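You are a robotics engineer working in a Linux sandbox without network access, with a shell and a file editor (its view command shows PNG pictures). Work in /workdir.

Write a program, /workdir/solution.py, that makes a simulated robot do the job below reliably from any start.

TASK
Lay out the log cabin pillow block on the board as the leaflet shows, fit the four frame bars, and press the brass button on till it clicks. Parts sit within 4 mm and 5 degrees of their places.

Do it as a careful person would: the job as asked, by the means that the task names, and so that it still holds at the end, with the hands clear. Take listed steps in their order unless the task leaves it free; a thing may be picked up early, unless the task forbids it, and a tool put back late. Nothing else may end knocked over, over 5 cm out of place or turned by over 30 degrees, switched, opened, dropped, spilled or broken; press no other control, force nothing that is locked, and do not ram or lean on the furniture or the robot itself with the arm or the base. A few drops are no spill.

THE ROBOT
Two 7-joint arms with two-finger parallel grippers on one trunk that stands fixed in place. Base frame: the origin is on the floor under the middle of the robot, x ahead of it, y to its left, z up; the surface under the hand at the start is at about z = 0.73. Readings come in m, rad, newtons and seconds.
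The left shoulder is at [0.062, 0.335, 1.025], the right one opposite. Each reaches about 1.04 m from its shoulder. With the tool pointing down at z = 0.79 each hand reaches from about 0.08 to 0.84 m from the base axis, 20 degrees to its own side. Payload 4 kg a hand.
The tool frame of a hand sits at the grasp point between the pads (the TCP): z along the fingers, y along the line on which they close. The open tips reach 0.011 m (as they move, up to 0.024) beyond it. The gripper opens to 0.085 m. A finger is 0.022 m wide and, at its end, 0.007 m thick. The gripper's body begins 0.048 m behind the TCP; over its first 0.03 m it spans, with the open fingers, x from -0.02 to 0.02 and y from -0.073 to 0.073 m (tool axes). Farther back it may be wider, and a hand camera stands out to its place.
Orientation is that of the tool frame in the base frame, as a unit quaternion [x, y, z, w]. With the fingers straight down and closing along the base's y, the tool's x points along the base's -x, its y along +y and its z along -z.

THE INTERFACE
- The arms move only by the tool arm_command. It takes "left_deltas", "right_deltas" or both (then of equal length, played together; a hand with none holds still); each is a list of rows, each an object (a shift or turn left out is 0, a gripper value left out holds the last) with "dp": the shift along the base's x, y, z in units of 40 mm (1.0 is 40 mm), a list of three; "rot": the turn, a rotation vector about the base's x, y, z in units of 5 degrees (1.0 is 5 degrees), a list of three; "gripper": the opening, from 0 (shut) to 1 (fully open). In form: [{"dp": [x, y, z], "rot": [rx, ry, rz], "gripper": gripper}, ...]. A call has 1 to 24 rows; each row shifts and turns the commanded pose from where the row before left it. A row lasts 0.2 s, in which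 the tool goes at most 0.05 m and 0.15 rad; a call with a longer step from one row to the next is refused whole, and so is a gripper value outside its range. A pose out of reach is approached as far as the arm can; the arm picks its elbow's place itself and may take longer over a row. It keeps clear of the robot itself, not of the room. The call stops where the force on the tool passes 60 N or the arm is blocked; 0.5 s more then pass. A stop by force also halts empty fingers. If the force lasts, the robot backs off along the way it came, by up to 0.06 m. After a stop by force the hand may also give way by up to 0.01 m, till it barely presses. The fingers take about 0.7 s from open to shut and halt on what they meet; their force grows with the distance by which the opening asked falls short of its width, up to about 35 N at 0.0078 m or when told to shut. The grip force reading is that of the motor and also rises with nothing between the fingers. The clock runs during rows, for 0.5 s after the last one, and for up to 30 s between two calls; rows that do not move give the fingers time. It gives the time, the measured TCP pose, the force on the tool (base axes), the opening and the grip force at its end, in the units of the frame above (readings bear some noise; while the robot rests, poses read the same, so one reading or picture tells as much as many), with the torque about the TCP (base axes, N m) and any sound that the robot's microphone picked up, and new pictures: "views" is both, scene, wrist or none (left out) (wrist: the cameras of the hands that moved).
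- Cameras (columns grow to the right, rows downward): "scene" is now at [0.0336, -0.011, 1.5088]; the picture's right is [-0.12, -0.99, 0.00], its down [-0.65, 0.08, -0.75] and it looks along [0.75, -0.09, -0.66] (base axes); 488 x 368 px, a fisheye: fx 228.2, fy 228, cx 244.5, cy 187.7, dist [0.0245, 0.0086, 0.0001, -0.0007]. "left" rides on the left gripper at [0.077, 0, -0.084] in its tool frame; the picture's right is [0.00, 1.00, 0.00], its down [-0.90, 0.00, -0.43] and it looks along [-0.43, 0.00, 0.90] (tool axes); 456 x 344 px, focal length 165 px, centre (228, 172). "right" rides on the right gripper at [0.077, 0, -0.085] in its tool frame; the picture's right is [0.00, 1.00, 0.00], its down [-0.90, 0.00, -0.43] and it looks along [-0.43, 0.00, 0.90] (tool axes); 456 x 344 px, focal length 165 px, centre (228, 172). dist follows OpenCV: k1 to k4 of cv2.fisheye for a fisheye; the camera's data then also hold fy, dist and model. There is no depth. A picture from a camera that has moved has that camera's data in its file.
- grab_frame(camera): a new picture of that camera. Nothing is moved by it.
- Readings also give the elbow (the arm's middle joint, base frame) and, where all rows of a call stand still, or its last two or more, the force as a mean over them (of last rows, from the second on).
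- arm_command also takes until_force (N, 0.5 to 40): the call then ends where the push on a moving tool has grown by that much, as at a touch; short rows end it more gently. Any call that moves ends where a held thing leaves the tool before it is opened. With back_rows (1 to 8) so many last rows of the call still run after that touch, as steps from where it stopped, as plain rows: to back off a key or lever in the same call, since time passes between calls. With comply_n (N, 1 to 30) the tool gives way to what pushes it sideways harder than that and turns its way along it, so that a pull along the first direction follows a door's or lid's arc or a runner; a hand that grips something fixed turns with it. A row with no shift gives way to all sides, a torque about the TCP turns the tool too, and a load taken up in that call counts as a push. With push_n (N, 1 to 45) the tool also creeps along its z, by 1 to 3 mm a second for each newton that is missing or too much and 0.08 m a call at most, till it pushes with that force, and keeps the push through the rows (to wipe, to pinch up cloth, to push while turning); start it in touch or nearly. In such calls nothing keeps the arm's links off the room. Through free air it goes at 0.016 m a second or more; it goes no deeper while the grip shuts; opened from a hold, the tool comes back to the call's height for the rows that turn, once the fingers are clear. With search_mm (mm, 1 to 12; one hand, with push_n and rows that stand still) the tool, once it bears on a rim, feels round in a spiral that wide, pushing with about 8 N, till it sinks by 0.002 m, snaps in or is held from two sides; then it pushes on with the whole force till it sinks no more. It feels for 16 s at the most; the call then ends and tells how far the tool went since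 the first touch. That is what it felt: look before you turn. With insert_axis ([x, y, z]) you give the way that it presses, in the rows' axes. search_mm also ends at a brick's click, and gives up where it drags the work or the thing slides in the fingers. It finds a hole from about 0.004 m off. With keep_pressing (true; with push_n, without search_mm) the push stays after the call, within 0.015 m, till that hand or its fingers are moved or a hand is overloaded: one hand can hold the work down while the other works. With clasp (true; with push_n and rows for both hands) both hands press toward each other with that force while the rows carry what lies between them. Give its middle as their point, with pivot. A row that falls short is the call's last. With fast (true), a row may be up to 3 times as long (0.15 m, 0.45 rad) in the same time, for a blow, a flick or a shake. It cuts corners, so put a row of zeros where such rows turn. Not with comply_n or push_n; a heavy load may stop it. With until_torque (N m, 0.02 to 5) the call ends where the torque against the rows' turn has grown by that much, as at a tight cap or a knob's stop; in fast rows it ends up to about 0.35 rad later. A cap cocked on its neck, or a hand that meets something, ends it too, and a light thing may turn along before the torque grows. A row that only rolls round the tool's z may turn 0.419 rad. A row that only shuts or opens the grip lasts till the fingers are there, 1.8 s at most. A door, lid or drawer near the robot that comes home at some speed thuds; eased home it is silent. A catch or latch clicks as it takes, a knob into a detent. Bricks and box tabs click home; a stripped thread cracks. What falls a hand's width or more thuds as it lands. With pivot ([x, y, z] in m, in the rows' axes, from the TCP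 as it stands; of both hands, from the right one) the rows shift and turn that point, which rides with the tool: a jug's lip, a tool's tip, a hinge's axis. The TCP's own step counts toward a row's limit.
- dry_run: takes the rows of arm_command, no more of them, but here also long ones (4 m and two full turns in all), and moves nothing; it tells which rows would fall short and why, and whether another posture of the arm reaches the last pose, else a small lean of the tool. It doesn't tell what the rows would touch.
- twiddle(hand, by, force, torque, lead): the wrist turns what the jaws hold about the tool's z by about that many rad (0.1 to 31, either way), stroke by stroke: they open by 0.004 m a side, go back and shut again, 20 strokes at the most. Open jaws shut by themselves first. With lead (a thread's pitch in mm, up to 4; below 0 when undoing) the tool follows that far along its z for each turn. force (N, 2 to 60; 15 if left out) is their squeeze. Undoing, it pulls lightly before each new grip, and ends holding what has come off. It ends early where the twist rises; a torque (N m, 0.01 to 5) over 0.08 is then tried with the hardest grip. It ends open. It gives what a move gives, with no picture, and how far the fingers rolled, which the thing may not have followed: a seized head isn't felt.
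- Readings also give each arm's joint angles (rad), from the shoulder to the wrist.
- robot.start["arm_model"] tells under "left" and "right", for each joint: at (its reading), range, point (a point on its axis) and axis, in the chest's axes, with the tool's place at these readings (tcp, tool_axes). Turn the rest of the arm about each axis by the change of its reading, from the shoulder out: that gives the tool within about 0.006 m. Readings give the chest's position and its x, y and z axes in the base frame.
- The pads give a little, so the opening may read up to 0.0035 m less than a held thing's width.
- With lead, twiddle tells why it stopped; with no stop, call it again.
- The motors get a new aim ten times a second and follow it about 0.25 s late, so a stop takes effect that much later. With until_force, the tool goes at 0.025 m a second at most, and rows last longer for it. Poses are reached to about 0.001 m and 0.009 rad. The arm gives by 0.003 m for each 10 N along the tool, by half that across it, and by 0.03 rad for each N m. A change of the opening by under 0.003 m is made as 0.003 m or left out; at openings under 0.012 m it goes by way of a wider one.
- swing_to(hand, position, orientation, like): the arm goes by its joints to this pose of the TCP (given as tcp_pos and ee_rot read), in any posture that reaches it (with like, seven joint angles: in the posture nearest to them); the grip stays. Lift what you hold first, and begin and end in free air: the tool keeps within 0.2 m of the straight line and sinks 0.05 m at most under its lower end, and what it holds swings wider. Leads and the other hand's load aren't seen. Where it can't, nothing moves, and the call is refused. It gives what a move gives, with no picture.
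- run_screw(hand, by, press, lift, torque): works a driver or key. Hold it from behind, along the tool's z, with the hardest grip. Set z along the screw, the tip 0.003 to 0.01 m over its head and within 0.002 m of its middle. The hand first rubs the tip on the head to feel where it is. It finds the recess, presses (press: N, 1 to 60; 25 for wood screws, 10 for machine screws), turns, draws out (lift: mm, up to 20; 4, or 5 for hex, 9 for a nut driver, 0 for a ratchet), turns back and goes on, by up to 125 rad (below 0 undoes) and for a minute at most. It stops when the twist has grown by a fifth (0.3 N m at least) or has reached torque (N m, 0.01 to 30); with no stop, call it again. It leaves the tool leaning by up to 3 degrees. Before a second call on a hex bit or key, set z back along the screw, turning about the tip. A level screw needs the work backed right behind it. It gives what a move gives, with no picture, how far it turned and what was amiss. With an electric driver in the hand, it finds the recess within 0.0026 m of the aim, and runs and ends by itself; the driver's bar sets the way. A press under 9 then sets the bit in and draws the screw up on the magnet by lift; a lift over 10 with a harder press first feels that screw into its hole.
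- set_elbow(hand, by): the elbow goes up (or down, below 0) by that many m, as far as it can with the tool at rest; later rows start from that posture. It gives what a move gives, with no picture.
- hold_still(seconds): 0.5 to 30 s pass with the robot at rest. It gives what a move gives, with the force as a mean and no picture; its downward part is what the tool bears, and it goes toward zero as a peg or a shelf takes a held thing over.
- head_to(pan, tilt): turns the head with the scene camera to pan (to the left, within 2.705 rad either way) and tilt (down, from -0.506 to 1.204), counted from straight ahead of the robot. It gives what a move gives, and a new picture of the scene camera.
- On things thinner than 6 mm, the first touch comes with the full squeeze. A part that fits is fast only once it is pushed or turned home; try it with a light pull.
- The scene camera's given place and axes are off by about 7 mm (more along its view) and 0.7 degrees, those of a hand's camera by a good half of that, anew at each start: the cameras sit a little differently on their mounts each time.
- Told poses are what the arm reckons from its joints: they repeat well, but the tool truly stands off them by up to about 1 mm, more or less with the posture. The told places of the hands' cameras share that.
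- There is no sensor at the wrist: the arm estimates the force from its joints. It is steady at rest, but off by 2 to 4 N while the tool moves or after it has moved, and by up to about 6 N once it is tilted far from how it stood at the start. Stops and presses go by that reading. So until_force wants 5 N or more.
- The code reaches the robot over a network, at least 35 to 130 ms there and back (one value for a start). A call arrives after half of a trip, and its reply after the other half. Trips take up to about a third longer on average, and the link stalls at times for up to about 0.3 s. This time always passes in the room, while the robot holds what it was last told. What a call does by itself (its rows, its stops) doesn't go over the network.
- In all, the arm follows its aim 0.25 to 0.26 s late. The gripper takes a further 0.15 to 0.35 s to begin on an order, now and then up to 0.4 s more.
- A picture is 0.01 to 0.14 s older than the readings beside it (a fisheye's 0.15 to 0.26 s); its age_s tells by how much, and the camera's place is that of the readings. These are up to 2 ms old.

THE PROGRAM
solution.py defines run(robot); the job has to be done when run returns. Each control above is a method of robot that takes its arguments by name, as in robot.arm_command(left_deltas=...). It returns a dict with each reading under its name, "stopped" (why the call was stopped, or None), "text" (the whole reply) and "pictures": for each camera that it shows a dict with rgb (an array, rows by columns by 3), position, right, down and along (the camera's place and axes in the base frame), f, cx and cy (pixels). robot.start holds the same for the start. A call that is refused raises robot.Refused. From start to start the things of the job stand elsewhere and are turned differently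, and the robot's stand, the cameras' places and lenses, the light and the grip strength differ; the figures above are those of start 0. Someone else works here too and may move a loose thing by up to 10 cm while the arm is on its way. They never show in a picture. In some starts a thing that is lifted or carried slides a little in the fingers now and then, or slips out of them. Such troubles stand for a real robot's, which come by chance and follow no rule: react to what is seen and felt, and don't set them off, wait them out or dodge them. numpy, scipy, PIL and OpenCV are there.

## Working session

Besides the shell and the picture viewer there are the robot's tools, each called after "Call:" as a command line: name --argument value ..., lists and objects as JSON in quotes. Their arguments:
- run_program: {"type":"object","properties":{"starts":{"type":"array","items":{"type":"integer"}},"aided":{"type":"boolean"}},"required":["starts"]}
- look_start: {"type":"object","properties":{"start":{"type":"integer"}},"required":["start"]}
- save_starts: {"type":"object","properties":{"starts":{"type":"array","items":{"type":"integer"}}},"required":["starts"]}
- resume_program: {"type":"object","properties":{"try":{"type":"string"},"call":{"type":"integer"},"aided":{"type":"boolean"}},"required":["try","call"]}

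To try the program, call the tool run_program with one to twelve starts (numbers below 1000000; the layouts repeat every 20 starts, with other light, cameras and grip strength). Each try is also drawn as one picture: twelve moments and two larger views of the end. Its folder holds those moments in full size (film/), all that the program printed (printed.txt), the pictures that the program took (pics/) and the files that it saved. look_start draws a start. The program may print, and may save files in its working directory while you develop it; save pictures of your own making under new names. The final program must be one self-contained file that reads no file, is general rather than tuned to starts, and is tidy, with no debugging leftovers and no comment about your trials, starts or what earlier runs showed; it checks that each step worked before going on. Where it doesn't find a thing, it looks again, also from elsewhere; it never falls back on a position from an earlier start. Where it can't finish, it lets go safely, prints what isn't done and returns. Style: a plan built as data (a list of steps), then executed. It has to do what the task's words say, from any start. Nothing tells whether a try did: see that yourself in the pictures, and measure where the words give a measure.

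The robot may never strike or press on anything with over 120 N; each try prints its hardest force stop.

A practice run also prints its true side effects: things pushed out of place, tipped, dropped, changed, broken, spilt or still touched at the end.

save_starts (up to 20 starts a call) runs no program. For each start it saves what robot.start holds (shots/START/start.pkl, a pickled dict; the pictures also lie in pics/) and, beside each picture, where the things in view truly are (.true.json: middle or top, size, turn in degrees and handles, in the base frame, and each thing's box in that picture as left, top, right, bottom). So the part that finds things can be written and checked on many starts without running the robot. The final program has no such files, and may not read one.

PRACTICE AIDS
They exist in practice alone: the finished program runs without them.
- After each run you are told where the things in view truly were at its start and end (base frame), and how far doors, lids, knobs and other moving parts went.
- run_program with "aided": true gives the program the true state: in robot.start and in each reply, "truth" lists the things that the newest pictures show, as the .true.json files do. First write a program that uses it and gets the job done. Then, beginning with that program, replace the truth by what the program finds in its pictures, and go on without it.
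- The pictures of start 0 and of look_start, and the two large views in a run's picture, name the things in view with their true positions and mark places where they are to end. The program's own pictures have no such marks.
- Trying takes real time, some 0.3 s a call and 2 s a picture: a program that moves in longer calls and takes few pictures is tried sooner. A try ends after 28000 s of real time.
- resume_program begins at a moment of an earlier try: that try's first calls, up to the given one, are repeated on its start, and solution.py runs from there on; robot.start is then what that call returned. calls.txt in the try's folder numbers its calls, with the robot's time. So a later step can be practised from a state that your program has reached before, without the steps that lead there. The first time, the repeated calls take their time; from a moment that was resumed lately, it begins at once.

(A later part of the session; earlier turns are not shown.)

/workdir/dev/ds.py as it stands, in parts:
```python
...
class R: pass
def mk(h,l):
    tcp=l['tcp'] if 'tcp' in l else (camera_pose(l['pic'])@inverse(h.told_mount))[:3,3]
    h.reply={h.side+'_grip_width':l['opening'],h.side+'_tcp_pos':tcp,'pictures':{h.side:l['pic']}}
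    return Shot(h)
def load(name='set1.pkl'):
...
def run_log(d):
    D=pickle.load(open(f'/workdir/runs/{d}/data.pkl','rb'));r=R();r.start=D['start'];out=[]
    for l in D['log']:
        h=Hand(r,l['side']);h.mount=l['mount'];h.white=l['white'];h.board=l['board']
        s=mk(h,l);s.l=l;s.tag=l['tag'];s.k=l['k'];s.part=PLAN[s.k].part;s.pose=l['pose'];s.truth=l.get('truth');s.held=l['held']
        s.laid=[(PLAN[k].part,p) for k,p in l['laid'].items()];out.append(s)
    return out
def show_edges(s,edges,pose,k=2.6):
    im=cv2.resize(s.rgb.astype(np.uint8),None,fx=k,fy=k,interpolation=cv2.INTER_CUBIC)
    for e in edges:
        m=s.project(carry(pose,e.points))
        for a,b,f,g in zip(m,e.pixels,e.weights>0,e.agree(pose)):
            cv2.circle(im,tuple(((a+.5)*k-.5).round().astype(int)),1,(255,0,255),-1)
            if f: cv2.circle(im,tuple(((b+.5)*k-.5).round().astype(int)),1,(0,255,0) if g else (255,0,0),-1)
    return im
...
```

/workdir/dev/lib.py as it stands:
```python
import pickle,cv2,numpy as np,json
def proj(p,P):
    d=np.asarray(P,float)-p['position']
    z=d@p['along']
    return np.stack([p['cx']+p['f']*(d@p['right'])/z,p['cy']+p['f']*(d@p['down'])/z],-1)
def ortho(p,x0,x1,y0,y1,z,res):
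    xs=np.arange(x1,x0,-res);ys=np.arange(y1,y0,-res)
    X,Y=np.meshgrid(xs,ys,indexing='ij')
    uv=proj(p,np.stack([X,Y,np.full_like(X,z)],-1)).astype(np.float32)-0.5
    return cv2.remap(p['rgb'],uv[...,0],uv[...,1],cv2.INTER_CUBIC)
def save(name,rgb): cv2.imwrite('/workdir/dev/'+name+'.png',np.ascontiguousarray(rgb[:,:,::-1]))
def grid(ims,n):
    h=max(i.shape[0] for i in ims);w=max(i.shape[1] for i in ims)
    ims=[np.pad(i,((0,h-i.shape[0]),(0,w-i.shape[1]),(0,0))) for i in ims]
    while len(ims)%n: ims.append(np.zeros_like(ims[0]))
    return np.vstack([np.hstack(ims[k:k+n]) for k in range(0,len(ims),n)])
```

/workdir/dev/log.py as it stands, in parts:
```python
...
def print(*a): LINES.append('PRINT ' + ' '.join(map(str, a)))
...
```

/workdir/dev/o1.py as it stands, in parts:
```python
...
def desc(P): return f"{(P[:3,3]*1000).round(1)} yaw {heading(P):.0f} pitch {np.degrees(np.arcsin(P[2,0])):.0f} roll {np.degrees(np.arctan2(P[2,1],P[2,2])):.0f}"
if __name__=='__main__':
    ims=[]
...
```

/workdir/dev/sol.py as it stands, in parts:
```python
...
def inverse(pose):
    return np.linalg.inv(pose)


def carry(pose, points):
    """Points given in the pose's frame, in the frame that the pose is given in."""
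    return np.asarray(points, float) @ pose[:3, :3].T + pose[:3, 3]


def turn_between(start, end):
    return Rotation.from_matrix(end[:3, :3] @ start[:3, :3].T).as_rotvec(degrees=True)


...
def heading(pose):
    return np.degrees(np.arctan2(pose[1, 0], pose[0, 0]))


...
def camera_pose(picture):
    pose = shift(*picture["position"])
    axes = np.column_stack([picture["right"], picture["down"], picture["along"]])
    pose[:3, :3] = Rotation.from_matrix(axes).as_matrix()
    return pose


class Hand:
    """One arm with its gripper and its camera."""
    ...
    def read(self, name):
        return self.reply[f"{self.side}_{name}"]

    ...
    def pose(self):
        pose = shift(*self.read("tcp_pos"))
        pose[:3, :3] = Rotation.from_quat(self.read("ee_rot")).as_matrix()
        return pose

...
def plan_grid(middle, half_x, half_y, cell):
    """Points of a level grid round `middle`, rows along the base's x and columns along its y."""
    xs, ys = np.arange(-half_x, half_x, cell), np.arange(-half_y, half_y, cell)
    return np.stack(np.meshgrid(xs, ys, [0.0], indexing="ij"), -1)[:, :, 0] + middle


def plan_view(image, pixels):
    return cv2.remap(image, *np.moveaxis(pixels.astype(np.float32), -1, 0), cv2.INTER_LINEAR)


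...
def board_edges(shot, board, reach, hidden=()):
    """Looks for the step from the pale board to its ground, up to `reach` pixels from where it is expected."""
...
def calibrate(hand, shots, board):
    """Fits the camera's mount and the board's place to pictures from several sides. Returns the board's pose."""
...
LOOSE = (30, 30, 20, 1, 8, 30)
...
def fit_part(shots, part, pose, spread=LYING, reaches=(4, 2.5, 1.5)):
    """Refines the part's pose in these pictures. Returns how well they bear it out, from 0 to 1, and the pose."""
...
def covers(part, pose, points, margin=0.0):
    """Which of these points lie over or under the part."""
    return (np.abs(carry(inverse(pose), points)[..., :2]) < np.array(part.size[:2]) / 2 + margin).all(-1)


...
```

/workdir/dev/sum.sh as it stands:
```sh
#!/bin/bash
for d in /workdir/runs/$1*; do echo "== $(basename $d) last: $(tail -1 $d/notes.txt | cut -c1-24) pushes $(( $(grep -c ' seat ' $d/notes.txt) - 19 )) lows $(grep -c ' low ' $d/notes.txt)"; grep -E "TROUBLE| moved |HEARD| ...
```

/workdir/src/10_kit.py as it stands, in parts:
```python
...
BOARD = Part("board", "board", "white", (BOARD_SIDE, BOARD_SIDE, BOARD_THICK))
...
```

Call:
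run_program --starts '[101,111,112,114]' --aided true

```text
start 101: the program ran to its end; ended at 1136 s after 467 calls; force stops 0; side effects: none; picture: runs/024_start101/film.png
truly, at the start (base frame, m): patchwork board middle [0.522, 0.102, 0.748], turned -90.0 degrees; middle patch middle [0.37, -0.089, 0.745], turned -92.0 degrees; short calico strip middle [0.522, 0.297, 0.745], turned -89.0 degrees; long calico strip middle [0.364, 0.486, 0.745], turned -89.0 degrees; short calico strip middle [0.358, -0.204, 0.745], turned -92.0 degrees; long calico strip middle [0.517, -0.113, 0.745], turned -92.0 degrees; short calico strip middle [0.417, 0.323, 0.745], turned -89.0 degrees; long calico strip middle [0.416, 0.462, 0.745], turned -89.0 degrees; short calico strip middle [0.512, -0.252, 0.745], turned -92.0 degrees; long calico strip middle [0.409, -0.236, 0.745], turned -92.0 degrees; short calico strip middle [0.365, 0.348, 0.745], turned -89.0 degrees; long calico strip middle [0.52, 0.437, 0.745], turned -89.0 degrees; short calico strip middle [0.461, -0.217, 0.745], turned -92.0 degrees; long calico strip middle [0.469, 0.399, 0.745], turned -89.0 degrees; frame bar middle [0.573, 0.4, 0.746], turned -89.0 degrees; frame bar middle [0.566, -0.191, 0.746], turned -92.0 degrees
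truly, at the end (base frame, m): patchwork board middle [0.523, 0.101, 0.748], turned -90.0 degrees; middle patch middle [0.522, 0.102, 0.75], turned -91.0 degrees; short calico strip middle [0.522, 0.065, 0.75], turned 0.0 degrees; long calico strip middle [0.486, 0.089, 0.75], turned -90.0 degrees; short calico strip middle [0.509, 0.139, 0.75], turned 180.0 degrees; long calico strip middle [0.559, 0.101, 0.75], turned -91.0 degrees; short calico strip middle [0.521, 0.038, 0.75], turned 0.0 degrees; long calico strip middle [0.459, 0.089, 0.75], turned -91.0 degrees; short calico strip middle [0.509, 0.165, 0.75], turned 180.0 degrees; long calico strip middle [0.585, 0.101, 0.75], turned -91.0 degrees; short calico strip middle [0.521, 0.013, 0.75], turned 0.0 degrees; long calico strip middle [0.433, 0.09, 0.75], turned -90.0 degrees; short calico strip middle [0.51, 0.191, 0.75], turned 180.0 degrees; long calico strip middle [0.611, 0.101, 0.75], turned -91.0 degrees; frame bar middle [0.41, 0.092, 0.751], turned -90.0 degrees; frame bar middle [0.532, -0.011, 0.751], turned 180.0 degrees
['PRINT All done.'] troubles 0 moved 1

start 111: the program ran to its end; ended at 808 s after 338 calls; force stops 0; side effects: none; picture: runs/024_start111/film.png
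truly, at the start (base frame, m): patchwork board middle [0.46, 0.05, 0.748], turned -90.0 degrees; middle patch middle [0.322, -0.141, 0.745], turned -91.0 degrees; short calico strip middle [0.469, 0.236, 0.745], turned -91.0 degrees; long calico strip middle [0.316, 0.43, 0.745], turned -91.0 degrees; short calico strip middle [0.312, -0.256, 0.745], turned -91.0 degrees; long calico strip middle [0.469, -0.163, 0.745], turned -91.0 degrees; short calico strip middle [0.365, 0.265, 0.745], turned -91.0 degrees; long calico strip middle [0.368, 0.404, 0.745], turned -91.0 degrees; short calico strip middle [0.467, -0.302, 0.745], turned -91.0 degrees; long calico strip middle [0.363, -0.287, 0.745], turned -91.0 degrees; short calico strip middle [0.314, 0.292, 0.745], turned -91.0 degrees; long calico strip middle [0.471, 0.376, 0.745], turned -91.0 degrees; short calico strip middle [0.415, -0.268, 0.745], turned -91.0 degrees; long calico strip middle [0.428, 0.314, 0.745], turned 88.0 degrees; frame bar middle [0.523, 0.338, 0.746], turned -91.0 degrees; frame bar middle [0.52, -0.239, 0.746], turned -91.0 degrees
truly, at the end (base frame, m): patchwork board middle [0.46, 0.05, 0.748], turned -90.0 degrees; middle patch middle [0.461, 0.051, 0.75], turned -91.0 degrees; short calico strip middle [0.461, 0.014, 0.75], turned 0.0 degrees; long calico strip middle [0.424, 0.038, 0.75], turned -91.0 degrees; short calico strip middle [0.448, 0.088, 0.75], turned 180.0 degrees; long calico strip middle [0.498, 0.05, 0.75], turned -90.0 degrees; short calico strip middle [0.461, -0.013, 0.75], turned 0.0 degrees; long calico strip middle [0.398, 0.037, 0.75], turned -90.0 degrees; short calico strip middle [0.448, 0.114, 0.75], turned 180.0 degrees; long calico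 strip middle [0.524, 0.05, 0.75], turned -90.0 degrees; short calico strip middle [0.461, -0.039, 0.75], turned 0.0 degrees; long calico strip middle [0.372, 0.037, 0.75], turned -90.0 degrees; short calico strip middle [0.447, 0.14, 0.75], turned -180.0 degrees; long calico strip middle [0.549, 0.051, 0.75], turned 90.0 degrees; frame bar middle [0.45, 0.163, 0.751], turned 0.0 degrees; frame bar middle [0.47, -0.062, 0.751], turned -180.0 degrees
['PRINT All done.'] troubles 0 moved 0

start 112: the program ran to its end; ended at 874 s after 376 calls; force stops 0; side effects: none; picture: runs/024_start112/film.png
truly, at the start (base frame, m): patchwork board middle [0.476, 0.06, 0.748], turned -88.0 degrees; middle patch middle [0.329, -0.143, 0.745], turned -93.0 degrees; short calico strip middle [0.466, 0.247, 0.745], turned -90.0 degrees; long calico strip middle [0.31, 0.438, 0.745], turned -90.0 degrees; short calico strip middle [0.314, -0.258, 0.745], turned -93.0 degrees; long calico strip middle [0.475, -0.17, 0.745], turned -93.0 degrees; short calico strip middle [0.362, 0.274, 0.745], turned -90.0 degrees; long calico strip middle [0.362, 0.413, 0.745], turned -90.0 degrees; short calico strip middle [0.467, -0.309, 0.745], turned -93.0 degrees; long calico strip middle [0.364, -0.29, 0.745], turned -93.0 degrees; short calico strip middle [0.31, 0.3, 0.745], turned -90.0 degrees; long calico strip middle [0.466, 0.387, 0.745], turned -90.0 degrees; short calico strip middle [0.417, -0.273, 0.745], turned -93.0 degrees; long calico strip middle [0.414, 0.35, 0.745], turned -90.0 degrees; frame bar middle [0.518, 0.35, 0.746], turned -90.0 degrees; frame bar middle [0.522, -0.249, 0.746], turned -93.0 degrees
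truly, at the end (base frame, m): patchwork board middle [0.477, 0.058, 0.748], turned -88.0 degrees; middle patch middle [0.478, 0.059, 0.75], turned -89.0 degrees; short calico strip middle [0.478, 0.022, 0.75], turned 1.0 degrees; long calico strip middle [0.441, 0.046, 0.75], turned -89.0 degrees; short calico strip middle [0.465, 0.096, 0.75], turned -179.0 degrees; long calico strip middle [0.515, 0.06, 0.75], turned -89.0 degrees; short calico strip middle [0.479, -0.003, 0.75], turned 1.0 degrees; long calico strip middle [0.416, 0.045, 0.75], turned -89.0 degrees; short calico strip middle [0.463, 0.122, 0.75], turned -179.0 degrees; long calico strip middle [0.541, 0.061, 0.75], turned -88.0 degrees; short calico strip middle [0.48, -0.03, 0.75], turned 1.0 degrees; long calico strip middle [0.389, 0.042, 0.75], turned -89.0 degrees; short calico strip middle [0.461, 0.148, 0.75], turned -178.0 degrees; long calico strip middle [0.567, 0.06, 0.75], turned -89.0 degrees; frame bar middle [0.365, 0.045, 0.751], turned -88.0 degrees; frame bar middle [0.491, -0.054, 0.751], turned -178.0 degrees
['PRINT All done.'] troubles 0 moved 0

start 114: the program ran to its end; ended at 848 s after 356 calls; force stops 0; side effects: none; picture: runs/024_start114/film.png
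truly, at the start (base frame, m): patchwork board middle [0.441, 0.155, 0.748], turned 178.0 degrees; middle patch middle [0.346, -0.052, 0.745], turned 82.0 degrees; short calico strip middle [0.466, 0.347, 0.745], turned -90.0 degrees; long calico strip middle [0.31, 0.538, 0.745], turned -90.0 degrees; short calico strip middle [0.31, -0.17, 0.745], turned -90.0 degrees; long calico strip middle [0.466, -0.074, 0.745], turned -90.0 degrees; short calico strip middle [0.362, 0.374, 0.745], turned -90.0 degrees; long calico strip middle [0.362, 0.513, 0.745], turned -90.0 degrees; short calico strip middle [0.466, -0.213, 0.745], turned -90.0 degrees; long calico strip middle [0.362, -0.2, 0.745], turned -90.0 degrees; short calico strip middle [0.31, 0.4, 0.745], turned -90.0 degrees; long calico strip middle [0.466, 0.487, 0.745], turned -90.0 degrees; short calico strip middle [0.414, -0.18, 0.745], turned -90.0 degrees; long calico strip middle [0.414, 0.45, 0.745], turned -90.0 degrees; frame bar middle [0.518, 0.45, 0.746], turned -90.0 degrees; frame bar middle [0.518, -0.15, 0.746], turned -90.0 degrees
truly, at the end (base frame, m): patchwork board middle [0.442, 0.155, 0.748], turned 178.0 degrees; middle patch middle [0.441, 0.155, 0.75], turned 87.0 degrees; short calico strip middle [0.439, 0.118, 0.75], turned -3.0 degrees; long calico strip middle [0.404, 0.143, 0.75], turned -92.0 degrees; short calico strip middle [0.429, 0.192, 0.75], turned 177.0 degrees; long calico strip middle [0.478, 0.153, 0.75], turned -93.0 degrees; short calico strip middle [0.439, 0.092, 0.75], turned -3.0 degrees; long calico strip middle [0.378, 0.144, 0.75], turned -92.0 degrees; short calico strip middle [0.431, 0.218, 0.75], turned 177.0 degrees; long calico strip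 middle [0.504, 0.152, 0.75], turned -92.0 degrees; short calico strip middle [0.437, 0.066, 0.75], turned -2.0 degrees; long calico strip middle [0.352, 0.146, 0.75], turned -93.0 degrees; short calico strip middle [0.432, 0.244, 0.75], turned 177.0 degrees; long calico strip middle [0.53, 0.151, 0.75], turned -93.0 degrees; frame bar middle [0.329, 0.15, 0.751], turned -92.0 degrees; frame bar middle [0.447, 0.042, 0.751], turned 178.0 degrees
['PRINT All done.'] troubles 0 moved 0
```

```bash
cd /workdir; sed -i 's/grep -v "HEARD snap STOP None"/grep -v "HEARD snap STOP None" | grep -v "c[0-9] SHORT" | grep -v "DRIFT.*\\[-\\?[0-3]\\.[0-9], -\\?[0-3]\\.[0-9], -\\?[0-9]*\\.[0-9]\\] \\[-\\?0"/' dev/sum.sh; dev/sum.sh 024 150
```

```text
== 024_start101 last: PRINT All done. pushes 26 lows 18
 0 r t80 c27 loose  None *56/0/5 56/-2/2 4/-20/-1 56/-1/1 42/-8/-4 0/12/-13 #3
 0 r t84 c28 view   #4
 0 r t84 c28 moved  [458.0, -83.8, 744.9] yaw 0.0 pitch 0.0 ((0.16), 0.0) #4
== 024_start111 last: PRINT All done. pushes 3 lows 18
== 024_start112 last: PRINT All done. pushes 7 lows 18
 5 l t254 c102 view   #27
== 024_start114 last: PRINT All done. pushes 4 lows 18
 6 l t301 c119 view   #32
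```

Call:
look_start --start 14

```text
clock: 0.0
left_tcp_pos: [0.5687, 0.3626, 0.9724]
left_ee_rot: [-0.001, 1.0, 0.0, 0.0]
left_ft_force: [0.0, 0.0, 0.0]
left_moment: [0.0, 0.0, 0.0]
left_grip_width: 0.0851
left_grip_force: 0.1
left_joint angles: [0.316, 0.581, 0.649, 1.398, -0.354, 1.279, -2.787]
left_elbow: [0.2848, 0.2638, 1.3739]
right_tcp_pos: [0.5198, -0.1582, 0.9791]
right_ee_rot: [0.0, 1.0, 0.0, 0.0]
right_ft_force: [0.0, 0.0, 0.0]
right_moment: [0.0, 0.0, 0.0]
right_grip_width: 0.0851
right_grip_force: 0.1
right_joint angles: [-0.084, 0.597, -0.75, 1.421, 0.41, 1.285, 2.447]
right_elbow: [0.2919, -0.3573, 1.3749]
chest position: [-0.0, 0.0, 1.0248]
chest axes: [[1.0, 0.0004, 0.0], [-0.0004, 1.0, 0.0], [0.0, 0.0, 1.0]]
head pan, tilt: [-0.113, 1.19]
pictures: runs/025_start14/pics/000_scene.png, runs/025_start14/pics/000_right.png, runs/025_start14/pics/000_left.png
```

```bash
cd /workdir; ls runs/024_start114 runs/024_start114/film | head -40; grep -E " seat | pushed " runs/024_start101/notes.txt | cut -c1-75 | awk '{printf "%s\n", $0}' | grep seat
```

```text
runs/024_start114:
calls.txt
data.pkl
film
film.png
notes.txt
pics
printed.txt
solution.py

runs/024_start114/film:
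00_0s.png
01_44s.png
02_73s.png
03_109s.png
04_157s.png
05_197s.png
06_283s.png
07_355s.png
08_493s.png
09_682s.png
10_757s.png
11_848s.png
 0 r t113 c44 seat   [-0.3, 0.2, 0.0] [-0.0, -0.0, 0.4] ((1.0), (121.0)) #9
 1 l t145 c58 seat   [1.2, -0.2, 2.0] [0.1, -0.9, -0.8] ((0.83), (144.0)) #
 2 l t183 c74 seat   [0.1, 0.2, 0.0] [-0.0, -0.0, 0.4] ((0.74), (159.0)) #1
 3 r t217 c88 seat   [-0.7, 1.2, -0.0] [-0.0, -0.0, 0.1] ((0.73), (150.0)) 
 4 r t250 c102 seat   [-2.0, -0.9, -0.0] [0.0, 0.0, -0.2] ((0.88), (307.0))
 5 l t283 c116 seat   [0.8, -0.2, 0.0] [-0.0, -0.0, 0.4] ((0.84), (321.0)) 
 6 l t320 c131 seat   [0.8, 0.3, 0.0] [-0.0, -0.0, 0.2] ((0.84), (398.0)) #
 7 r t355 c146 seat   [0.3, 0.9, 0.0] [-0.0, 0.0, 0.1] ((0.79), (419.0)) #4
 8 r t391 c161 seat   [-0.2, -0.8, 0.0] [-0.0, -0.0, -0.2] ((0.76), (478.0)
 9 l t427 c176 seat   [-0.5, -0.1, 2.3] [-0.2, -0.4, -0.1] ((0.7), (479.0))
10 l t463 c191 seat   [0.7, 0.6, 0.0] [-0.0, -0.0, 0.0] ((0.76), (594.0)) #
11 r t498 c206 seat   [-0.1, -0.3, -0.0] [-0.0, -0.0, 0.1] ((0.71), (593.0)
12 l t533 c220 seat   [1.3, -0.6, 0.0] [0.0, 0.0, -0.0] ((0.73), (609.0)) #
12 l t553 c225 seat   [1.1, -0.4, 0.0] [0.0, 0.0, -0.0] ((0.73), (594.0)) #
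11 l t562 c227 seat   [-2.3, 0.6, 0.0] [-0.0, -0.0, 0.1] ((0.67), (702.0)) 
10 l t583 c238 seat   [0.5, 1.5, 0.0] [-0.0, -0.0, -0.0] ((0.85), (689.0)) 
 9 l t602 c249 seat   [-1.3, 0.3, 0.0] [-0.2, -0.4, -0.0] ((0.67), (559.0))
12 l t611 c251 seat   [1.2, 2.0, 0.0] [0.0, 0.0, -0.1] ((0.77), (530.0)) #8
11 l t631 c262 seat   [-3.4, 0.8, 0.0] [0.0, 0.0, 0.0] ((0.62), (483.0)) #8
10 l t648 c270 seat   [0.6, 2.0, 0.0] [-0.0, -0.0, 0.0] ((0.83), (605.0)) #
 9 l t666 c280 seat   [-0.9, 0.7, 0.0] [-0.2, -0.4, -0.1] ((0.72), (482.0))
12 l t676 c282 seat   [1.3, 2.1, 0.0] [-0.0, 0.0, -0.2] ((0.78), (528.0)) #
11 l t696 c293 seat   [-2.5, 1.0, 0.0] [-0.0, 0.0, 0.0] ((0.66), (517.0)) #
10 l t715 c303 seat   [1.2, 2.0, 0.0] [-0.0, -0.0, -0.1] ((0.83), (626.0)) 
 9 l t735 c314 seat   [-1.1, 0.9, 0.0] [-0.2, -0.4, -0.2] ((0.72), (491.0))
12 l t744 c316 seat   [0.8, 2.1, 0.0] [-0.0, 0.0, -0.0] ((0.8), (545.0)) #9
11 l t763 c326 seat   [-2.7, 1.1, 0.0] [-0.0, 0.0, 0.2] ((0.62), (462.0)) #
10 l t773 c328 seat   [1.3, 2.3, 0.0] [-0.0, -0.0, -0.2] ((0.85), (638.0)) 
 9 l t782 c330 seat   [2.7, 1.4, 0.0] [-0.2, -0.4, -0.1] ((0.73), (542.0)) 
12 l t798 c336 seat   [1.1, -1.1, 3.2] [-5.1, -1.3, -0.6] ((0.72), (517.0))
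11 l t807 c338 seat   [-2.4, 1.1, 0.0] [-0.0, 0.0, 0.2] ((0.63), (584.0)) #
10 l t816 c340 seat   [1.0, 2.4, 0.0] [-0.0, -0.0, -0.2] ((0.75), (593.0)) 
 9 l t825 c342 seat   [2.7, 1.3, 0.0] [-0.0, -0.0, -0.1] ((0.63), (526.0)) 
12 l t841 c348 seat   [1.8, -1.4, 0.5] [-0.9, 0.3, -0.3] ((0.78), (664.0)) 
11 l t850 c350 seat   [-2.6, 1.0, 0.0] [-0.0, 0.0, 0.1] ((0.7), (605.0)) #1
10 l t860 c352 seat   [1.0, 2.4, 0.0] [-0.0, -0.0, -0.1] ((0.86), (627.0)) 
 9 l t869 c354 seat   [2.4, 1.3, 0.0] [-0.0, -0.0, -0.2] ((0.75), (704.0)) 
12 l t884 c360 seat   [1.9, -1.4, 0.0] [-0.9, 0.3, -0.2] ((0.77), (629.0)) 
11 l t894 c362 seat   [-2.4, 1.1, 0.0] [-0.0, 0.0, 0.1] ((0.74), (630.0)) #
10 l t903 c364 seat   [1.1, 2.3, 0.0] [-0.0, -0.0, -0.2] ((0.83), (627.0)) 
 9 l t912 c366 seat   [2.6, 1.3, 0.0] [-0.0, -0.0, -0.1] ((0.71), (665.0)) 
13 l t953 c384 seat   [0.0, -0.5, 2.6] [1.8, 0.1, -0.0] ((0.72), (680.0)) #
14 r t992 c403 seat   [0.2, 0.5, 0.0] [-0.0, 0.0, -0.4] ((0.71), (615.0)) #
15 l t1032 c420 seat   [-0.4, 0.8, 2.4] [-0.1, 0.2, 0.1] ((0.63), (731.0)) 
16 r t1072 c439 seat   [-0.4, -0.3, -0.0] [-0.0, 0.0, 0.0] ((0.65), (820.0)
```

View /workdir/runs/025_start14/pics/000_scene.png

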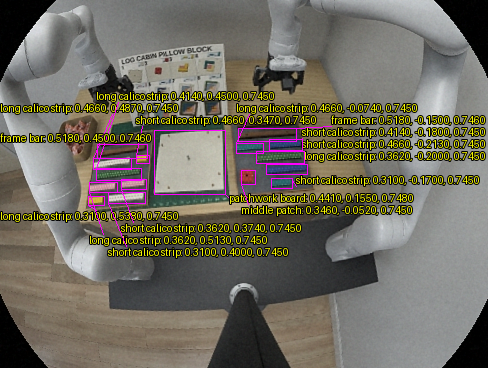

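View /workdir/runs/024_start114/film.png

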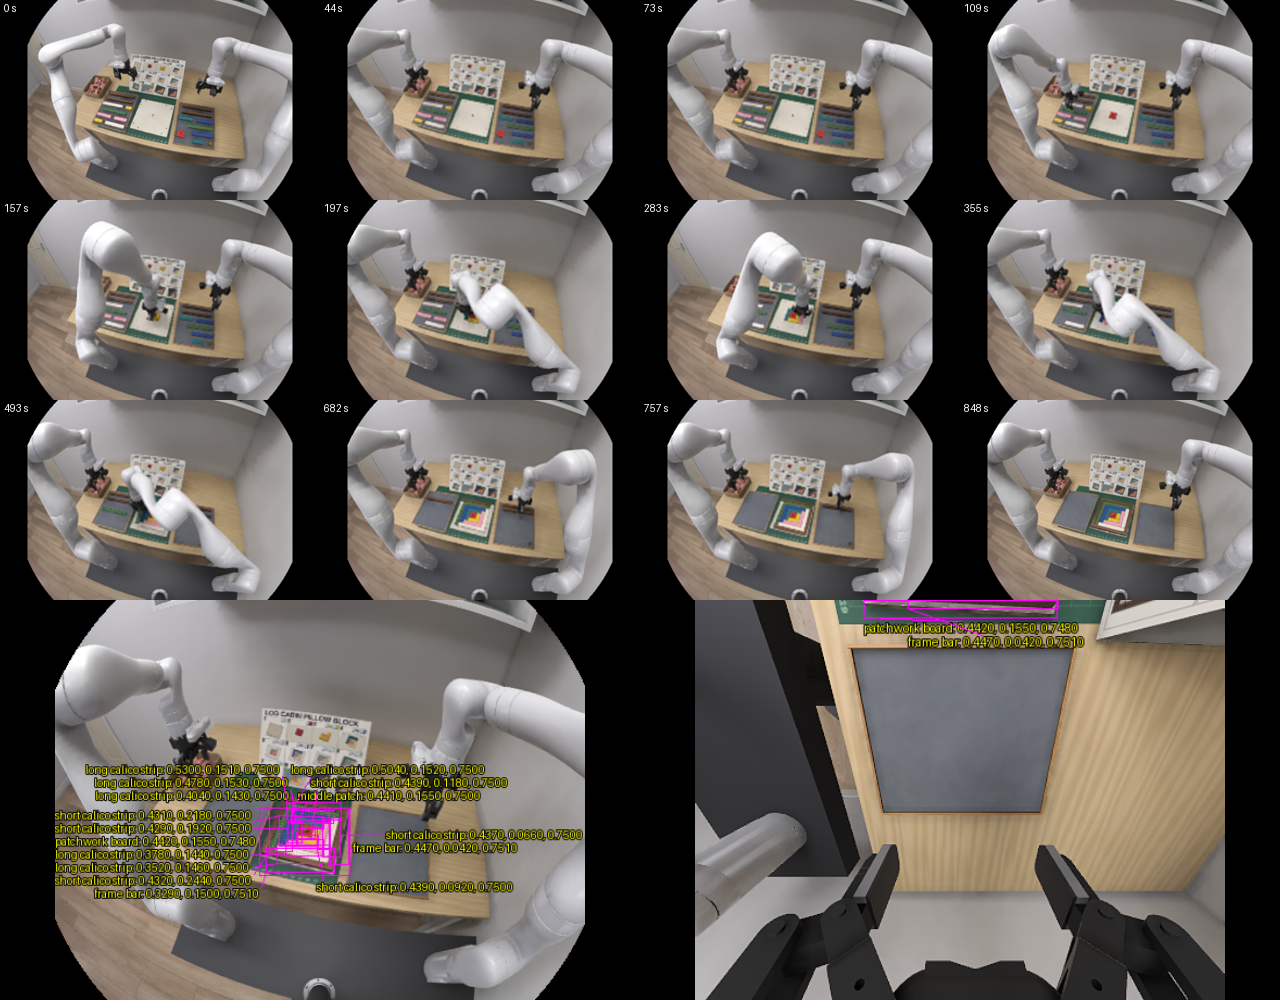

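```bash
cd /workdir; python3 - <<'E'
import json,glob
for k in range(20):
    f=glob.glob(f'shots/{k}/**/*scene*.true.json',recursive=True)
    if not f: print(k,'none');continue
    T=json.load(open(f[0]))
    T=T if isinstance(T,list) else T.get('things',T)
    b=[t for t in T if 'board' in t['name']]
    if k in (0,14): print(b)
    else: print(k,[ (t.get('yaw'),t.get('turn')) for t in b],end='; ')
E
```

```text
[{'name': 'patchwork board', 'centre': [0.412, 0.049, 0.748], 'size': [0.256, 0.256, 0.036], 'yaw': -90.0, 'tilt': 0, 'foot_top_z': [0.73, 0.765], 'box': [174, 246, 254, 318]}]
1 [(-90.0, None)]; 2 [(-92.0, None)]; 3 [(-89.0, None)]; 4 [(-90.0, None)]; 5 [(-93.0, None)]; 6 [(-88.0, None)]; 7 [(-91.0, None)]; 8 [(-89.0, None)]; 9 [(-91.0, None)]; 10 [(-93.0, None)]; 11 [(-90.0, None)]; 12 [(-88.0, None)]; 13 [(-92.0, None)]; [{'name': 'patchwork board', 'centre': [0.441, 0.155, 0.748], 'size': [0.256, 0.256, 0.036], 'yaw': 178.0, 'tilt': 0, 'foot_top_z': [0.73, 0.765], 'box': [154, 130, 225, 194]}]
15 [(-90.0, None)]; 16 [(-90.0, None)]; 17 [(-92.0, None)]; 18 [(-91.0, None)]; 19 [(-91.0, None)]; 
```

```bash
cd /workdir; ls runs/024_start114/pics | head -12; python3 - <<'E'
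import cv2,glob,numpy as np,json,sys
sys.path.insert(0,'dev')
from sol import *
ims=[]
for r,c in (('024_start114',(0.441,0.155)),('024_start111',(0.46,0.05))):
    fs=sorted(f for f in glob.glob(f'runs/{r}/pics/*_left.png'))
    for f in (fs[1],fs[3]):
        j=json.load(open(f[:-4]+'.json'));im=cv2.imread(f)
        cam=camera_pose(j)
        g=plan_grid([*c,0.742],0.16,0.16,0.0007)[::-1,::-1]
        s=carry(inverse(cam),g);px=np.array([j['cx'],j['cy']])+j['f']*s[...,:2]/s[...,2:]
        ims.append(plan_view(im,px))
cv2.imwrite('dev/t.png',np.vstack([np.hstack(ims[:2]),np.hstack(ims[2:])]))
E
```

```text
000_left.json
000_left.png
000_right.json
000_right.png
000_scene.json
000_scene.png
009_left.json
009_left.png
010_left.json
010_left.png
012_left.json
012_left.png
```

View /workdir/dev/t.png

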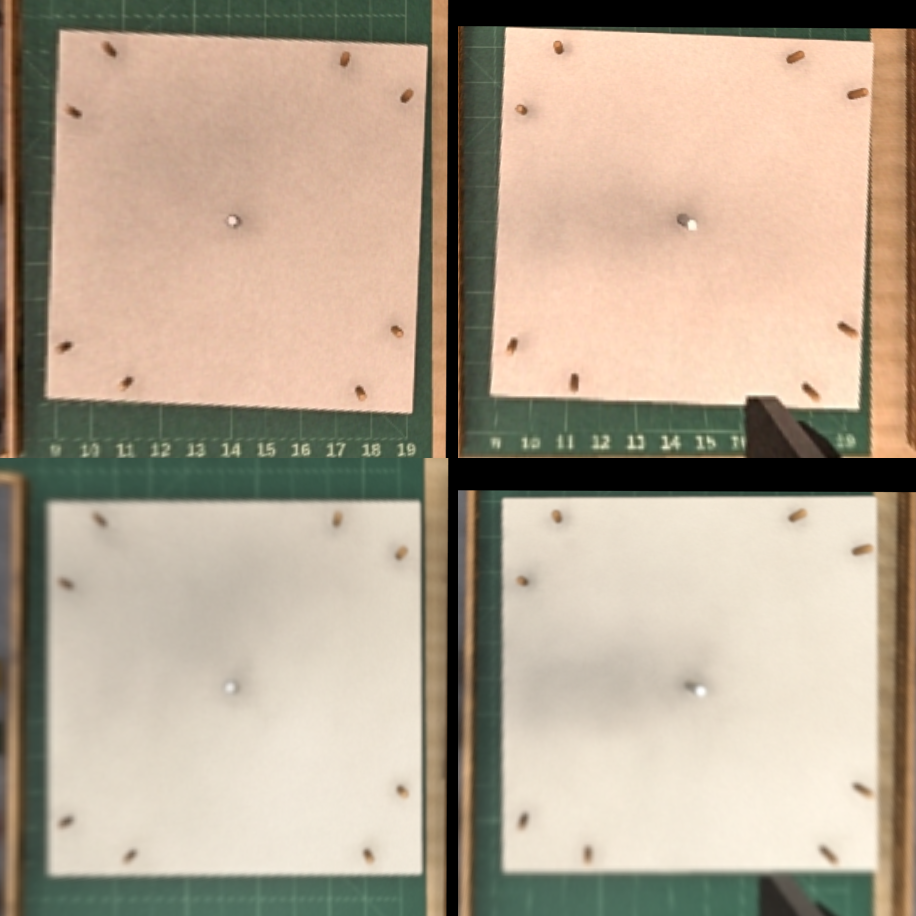

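```bash
cd /workdir; python3 - <<'E'
import cv2,glob,numpy as np,json,sys
sys.path.insert(0,'dev')
from sol import *
ims=[]
for r in ('024_start114','024_start111','024_start101','024_start112'):
    L=[l for l in open(f'runs/{r}/notes.txt') if l.startswith('17') and ' board ' in l][0]
    c=int(L.split()[3][1:]);f=glob.glob(f'runs/{r}/pics/{c:03d}_*t.png')[0]
    im=cv2.rotate(cv2.imread(f),cv2.ROTATE_90_COUNTERCLOCKWISE if 'right' in f else cv2.ROTATE_90_CLOCKWISE)
    ims.append(im[:340])
cv2.imwrite('dev/t.png',cv2.resize(np.vstack([np.hstack(ims[:2]),np.hstack(ims[2:])]),None,fx=1.5,fy=1.5,interpolation=cv2.INTER_CUBIC))
E
```

```text
Traceback (most recent call last):
  File "<stdin>", line 7, in <module>
IndexError: list index out of range
```

View /workdir/dev/t.png

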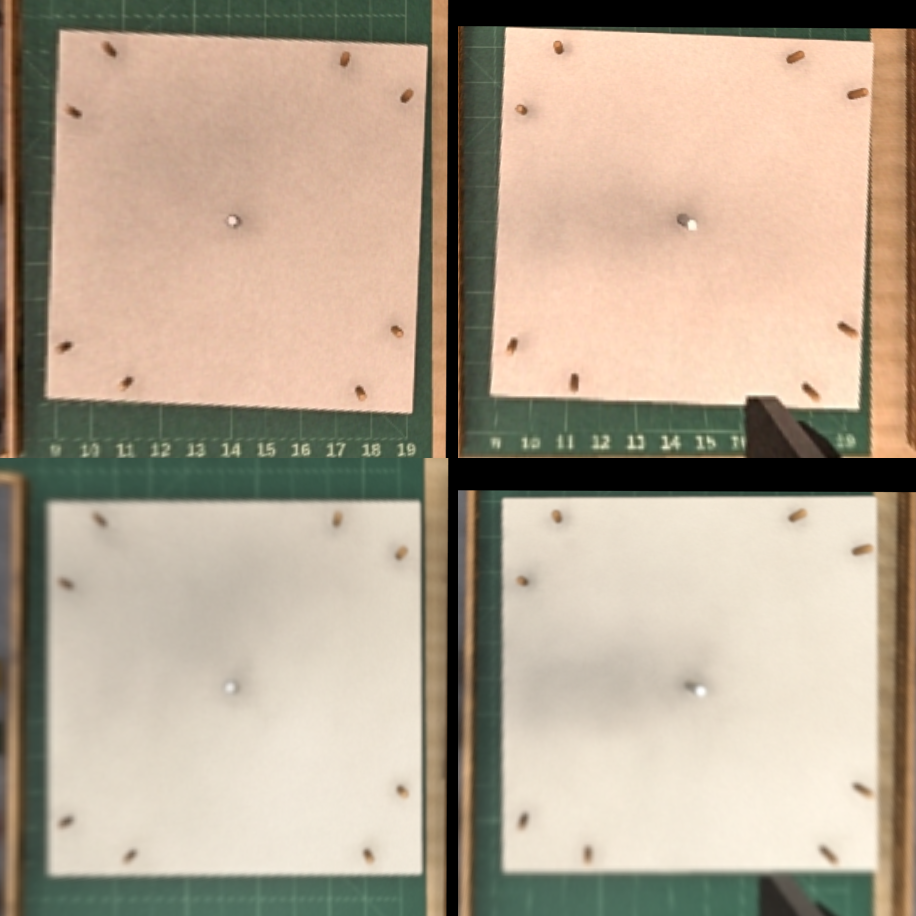

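```bash
cd /workdir/dev; python3 - <<'E'
from ds import *
ims=[]
for r in ('024_start114','024_start111','024_start101'):
    s=[s for s in run_log(r) if s.k==17 and s.tag=='board'][0]
    ims.append(cv2.rotate(s.rgb.astype(np.uint8)[...,::-1],cv2.ROTATE_90_COUNTERCLOCKWISE if s.hand.side=='right' else cv2.ROTATE_90_CLOCKWISE)[:340])
cv2.imwrite('t.png',cv2.resize(np.hstack(ims),None,fx=1.25,fy=1.25,interpolation=cv2.INTER_CUBIC))
E
```

```text
(no output)
```

View /workdir/dev/t.png

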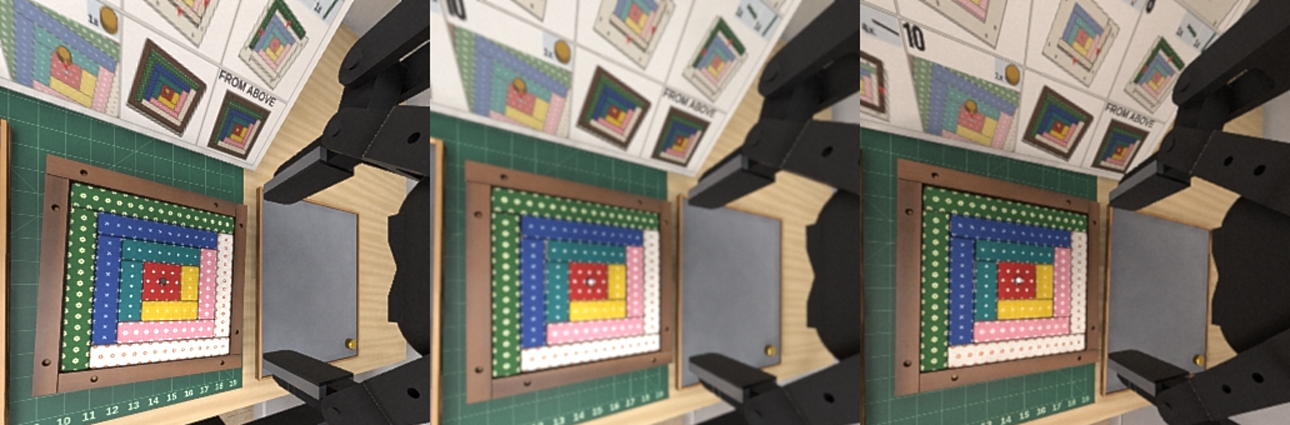

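```bash
cd /workdir; grep -h calib runs/024*/notes.txt runs/023*/notes.txt | cut -c1-120; cd dev; python3 - <<'E'
from ds import *
import glob
for d in sorted(glob.glob('/workdir/runs/02[34]*/data.pkl')):
    r=d.split('/')[-2];S=run_log(r)
    for side in ('left','right'):
        zs=[]
        for i,s in enumerate(S):
            if s.hand.side==side and s.tag=='loose' and s.pose is not None and s.k<13 and covers(BOARD,s.hand.board,s.pose[:3,3]) and len(zs)<6:
                q,p=fit_part([S[i-1],s],s.part,s.pose,LOOSE,(4,2,1.5));zs.append((p[2,3]-s.hand.board[2,3])*1e3-8);h=s.hand
        print(r,side,'boardz %.1f'%(h.board[2,3]*1e3),'dz',np.round(zs,1),'mount',((inverse(h.told_mount)@h.mount)[:3,3]*1e3).round(1),turn_between(h.told_mount,h.mount).round(2))
E
```

```text
-1 l t27 c11 calib  [522.8, 100.8, 742.0] yaw -0.3 pitch 0.0 [(1.0), (0.74), (0.98), (1.0), (0.98)] #0
-1 r t56 c20 calib  [521.8, 101.2, 742.0] yaw -0.5 pitch 0.0 [(1.0), (1.0), (1.0), (1.0), (0.99)] #1
-1 l t32 c12 calib  [459.2, 49.9, 742.0] yaw -0.1 pitch 0.0 [(1.0), (1.0), (1.0), (0.99), (1.0)] #0
-1 r t62 c21 calib  [460.2, 50.8, 742.0] yaw 0.1 pitch 0.0 [(1.0), (1.0), (1.0), (1.0), (1.0)] #1
-1 l t32 c12 calib  [476.1, 59.7, 742.0] yaw 1.7 pitch 0.0 [(1.0), (0.99), (1.0), (0.99), (1.0)] #0
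-1 r t61 c21 calib  [476.1, 59.6, 742.0] yaw 1.6 pitch 0.0 [(0.99), (0.99), (1.0), (1.0), (0.99)] #1
-1 l t27 c11 calib  [442.5, 154.4, 742.0] yaw -2.4 pitch 0.0 [(1.0), (0.99), (1.0), (1.0), (0.99)] #0
-1 r t57 c20 calib  [440.4, 155.6, 742.0] yaw -2.4 pitch 0.0 [(0.99), (0.99), (1.0), (0.98), (1.0)] #1
-1 l t27 c11 calib  [615.5, 6.4, 742.0] yaw -2.6 pitch 0.0 [(1.0), (1.0), (1.0), (1.0), (1.0)] #0
-1 r t57 c20 calib  [614.3, 7.9, 742.0] yaw -2.6 pitch 0.0 [(1.0), (1.0), (0.99), (1.0), (0.99)] #1
-1 l t28 c11 calib  [346.6, 98.9, 742.0] yaw -2.1 pitch 0.0 [(0.99), (0.98), (0.99), (1.0), (0.99)] #0
-1 r t58 c20 calib  [347.3, 98.7, 742.0] yaw -2.1 pitch 0.0 [(0.99), (1.0), (1.0), (0.99), (0.99)] #1
-1 l t32 c12 calib  [397.4, 0.8, 742.0] yaw 1.3 pitch 0.0 [(1.0), (0.99), (1.0), (1.0), (1.0)] #0
-1 r t62 c21 calib  [397.2, 0.4, 742.0] yaw 1.1 pitch 0.0 [(1.0), (1.0), (1.0), (1.0), (1.0)] #1
023_start10 left boardz 742.6 dz [ 0.7 -0.2 -0.2 -1.5  0.4  0.5] mount [-0.3  1.  -2.4] [-0.   -0.38 -0.39]
023_start10 right boardz 741.9 dz [ 0.9 -0.8 -0.9 -1.8 -2.  -0.1] mount [-5.4  0.5 -5.4] [-0.12 -0.15  0.63]
023_start13 left boardz 741.6 dz [-0.8 -0.2 -1.9 -0.7 -0.2 -0.8] mount [ 0.7  0.7 -2.4] [0.2  0.32 0.09]
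023_start13 right boardz 742.3 dz [ 0.9  0.1 -0.5  0.6  0.1  0.2] mount [-2.4 -0.6  0.7] [0.32 0.   0.07]
023_start8 left boardz 741.9 dz [ 1.2 -0.7 -0.5 -0.8 -0.4 -0.6] mount [-1.9 -2.9 -1.5] [ 0.11 -0.13 -0.3 ]
023_start8 right boardz 742.1 dz [ 1.  -1.1 -2.5 -1.3 -0.9  0.6] mount [ 0.4  0.7 -2.2] [0.32 0.28 0.28]
024_start101 left boardz 742.0 dz [ 2.1  0.6 -0.3 -0.1  2.2  1.6] mount [  3.6   5.9 -13.9] [-0.14  0.18 -0.67]
024_start101 right boardz 741.9 dz [ 1.  -0.9 -2.5 -1.8 -0.6 -0.2] mount [-1.9  1.  -6. ] [ 0.36 -0.08 -0.2 ]
024_start111 left boardz 742.1 dz [-0.6 -0.5 -1.5 -0.1 -0.2  0.4] mount [1.4 1.6 6.9] [0.09 0.09 0.23]
024_start111 right boardz 742.2 dz [ 1.  -0.8 -1.7 -2.  -0.6 -0.9] mount [-3.8 -2.7 -2.6] [-0.29  0.29  0.11]
024_start112 left boardz 741.8 dz [-0.9 -0.  -1.5  0.  -0.3 -0.3] mount [-2.8  3.3  0.7] [ 0.02  0.05 -0.31]
024_start112 right boardz 741.9 dz [ 0.5 -1.2 -1.2 -2.2 -2.4 -0.3] mount [ 7.7 -1.5 -4.9] [0.11 0.24 0.02]
024_start114 left boardz 742.0 dz [ 0.  -0.6  0.  -1.6  0.8  0.1] mount [1.3 3.7 3.8] [-0.08  0.06  0.12]
024_start114 right boardz 741.9 dz [ 1.  -0.7 -2.3  0.4 -0.8 -0.9] mount [-4.9 -4.7  0.3] [-0.05  0.28 -0.16]
```

```bash
cd /workdir/dev; cat > c1.py <<'E'
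from ds import *
import glob,json,sys
def calib_shots(r,side):
    D=pickle.load(open(f'/workdir/runs/{r}/data.pkl','rb'));rb=R();rb.start=D['start'];h=Hand(rb,side)
    l=[l for l in D['log'] if l['tag']=='calib' and l['side']==side][-1]
    J={j[0]:j for j in D['joints']}
    fs=[f for f in sorted(glob.glob(f'/workdir/runs/{r}/pics/*_{side}.png')) if int(f.split('/')[-1].split('_')[0])<=l['call']][-5:]
    shots=[]
    for f in fs:
        p=json.load(open(f[:-4]+'.json'));p['rgb']=cv2.imread(f)[...,::-1].copy();c=int(f.split('/')[-1].split('_')[0])
        shots.append(mk(h,dict(pic=p,opening=0.085,tcp=J[c][3 if side=='left' else 4])))
    h.board=l['board'];return h,shots,l
if __name__=='__main__':
    h,shots,l=calib_shots(sys.argv[1],sys.argv[2])
    def rep(t,b): print(t,((inverse(h.told_mount)@h.mount)[:3,3]*1e3).round(1),turn_between(h.told_mount,h.mount).round(2),(b[:3,3]*1e3).round(1),round(heading(b),2),[float(x) for x in shots[-1].stats])
    b=h.board
    for k in range(3):
        b=calibrate(h,shots,b);rep(k,b)
    lib.save('t',lib.grid([show_edges(s,[board_edges(s,b,3)],b,1) for s in shots],3))
E
python3 c1.py 024_start101 left
```

```text
Traceback (most recent call last):
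  File "/workdir/dev/c1.py", line 14, in <module>
    h,shots,l=calib_shots(sys.argv[1],sys.argv[2])
              ~~~~~~~~~~~^^^^^^^^^^^^^^^^^^^^^^^^^
  File "/workdir/dev/c1.py", line 11, in calib_shots
    shots.append(mk(h,dict(pic=p,opening=0.085,tcp=J[c][3 if side=='left' else 4])))
                                                   ~^^^
KeyError: 0
```

View /workdir/dev/t.png

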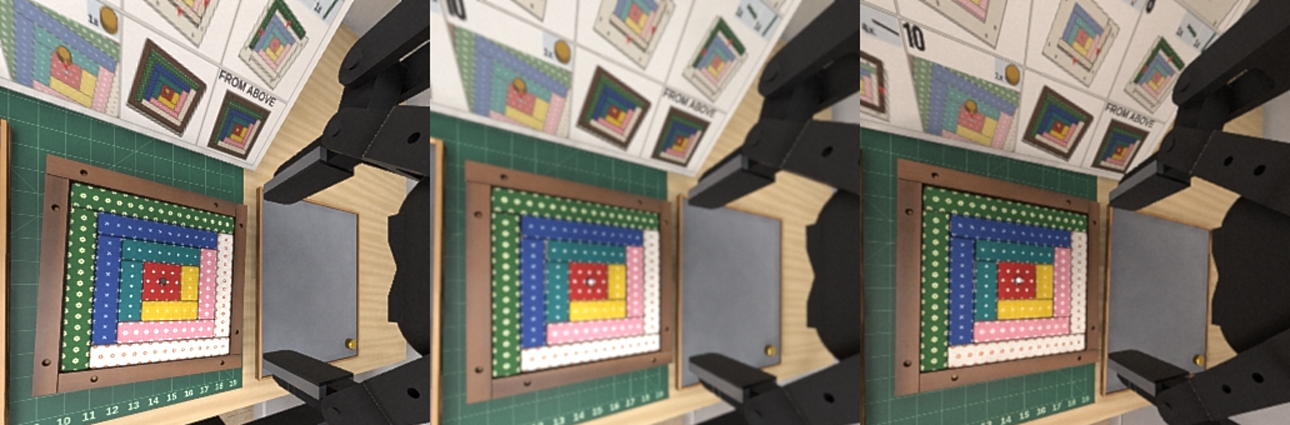

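```bash
cd /workdir/dev; ls ../runs/024_start101/pics | grep png | head -14 | tr '\n' ' '; head -14 ../runs/024_start101/calls.txt | tr '\n' ';'; python3 - <<'E'
s=open('c1.py').read()
s=s.replace("if int(f.split('/')[-1].split('_')[0])<=l['call']][-5:]","if int(f.split('/')[-1].split('_')[0])>0][:5]").replace(",tcp=J[c][3 if side=='left' else 4]","")
open('c1.py','w').write(s)
E
python3 c1.py 024_start101 left
```

```text
000_left.png 000_right.png 000_scene.png 009_left.png 010_left.png 012_left.png 013_left.png 015_left.png 020_left.png 022_right.png 023_right.png 024_right.png 026_right.png 027_right.png 1 3.6 s arm_command;2 4.9 s set_elbow;3 5.9 s arm_command;4 9.3 s arm_command;5 10.9 s set_elbow;6 13.2 s arm_command;7 15.8 s arm_command;8 17.5 s arm_command;9 21.3 s arm_command;10 23.1 s arm_command;11 26.9 s arm_command;12 32.1 s arm_command;13 35.1 s arm_command;14 36.5 s arm_command;0 [  3.    4.7 -13. ] [-0.27  0.17 -0.64] [521.7 100.6 742. ] -0.34 [1.0, 0.99, 0.98, 0.72, 0.98]
1 [  3.    4.7 -12.9] [-0.27  0.18 -0.64] [521.7 100.6 742. ] -0.34 [1.0, 0.99, 1.0, 0.71, 0.99]
2 [  3.    4.7 -12.9] [-0.27  0.18 -0.64] [521.7 100.6 742. ] -0.34 [1.0, 0.99, 1.0, 0.71, 0.99]
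```

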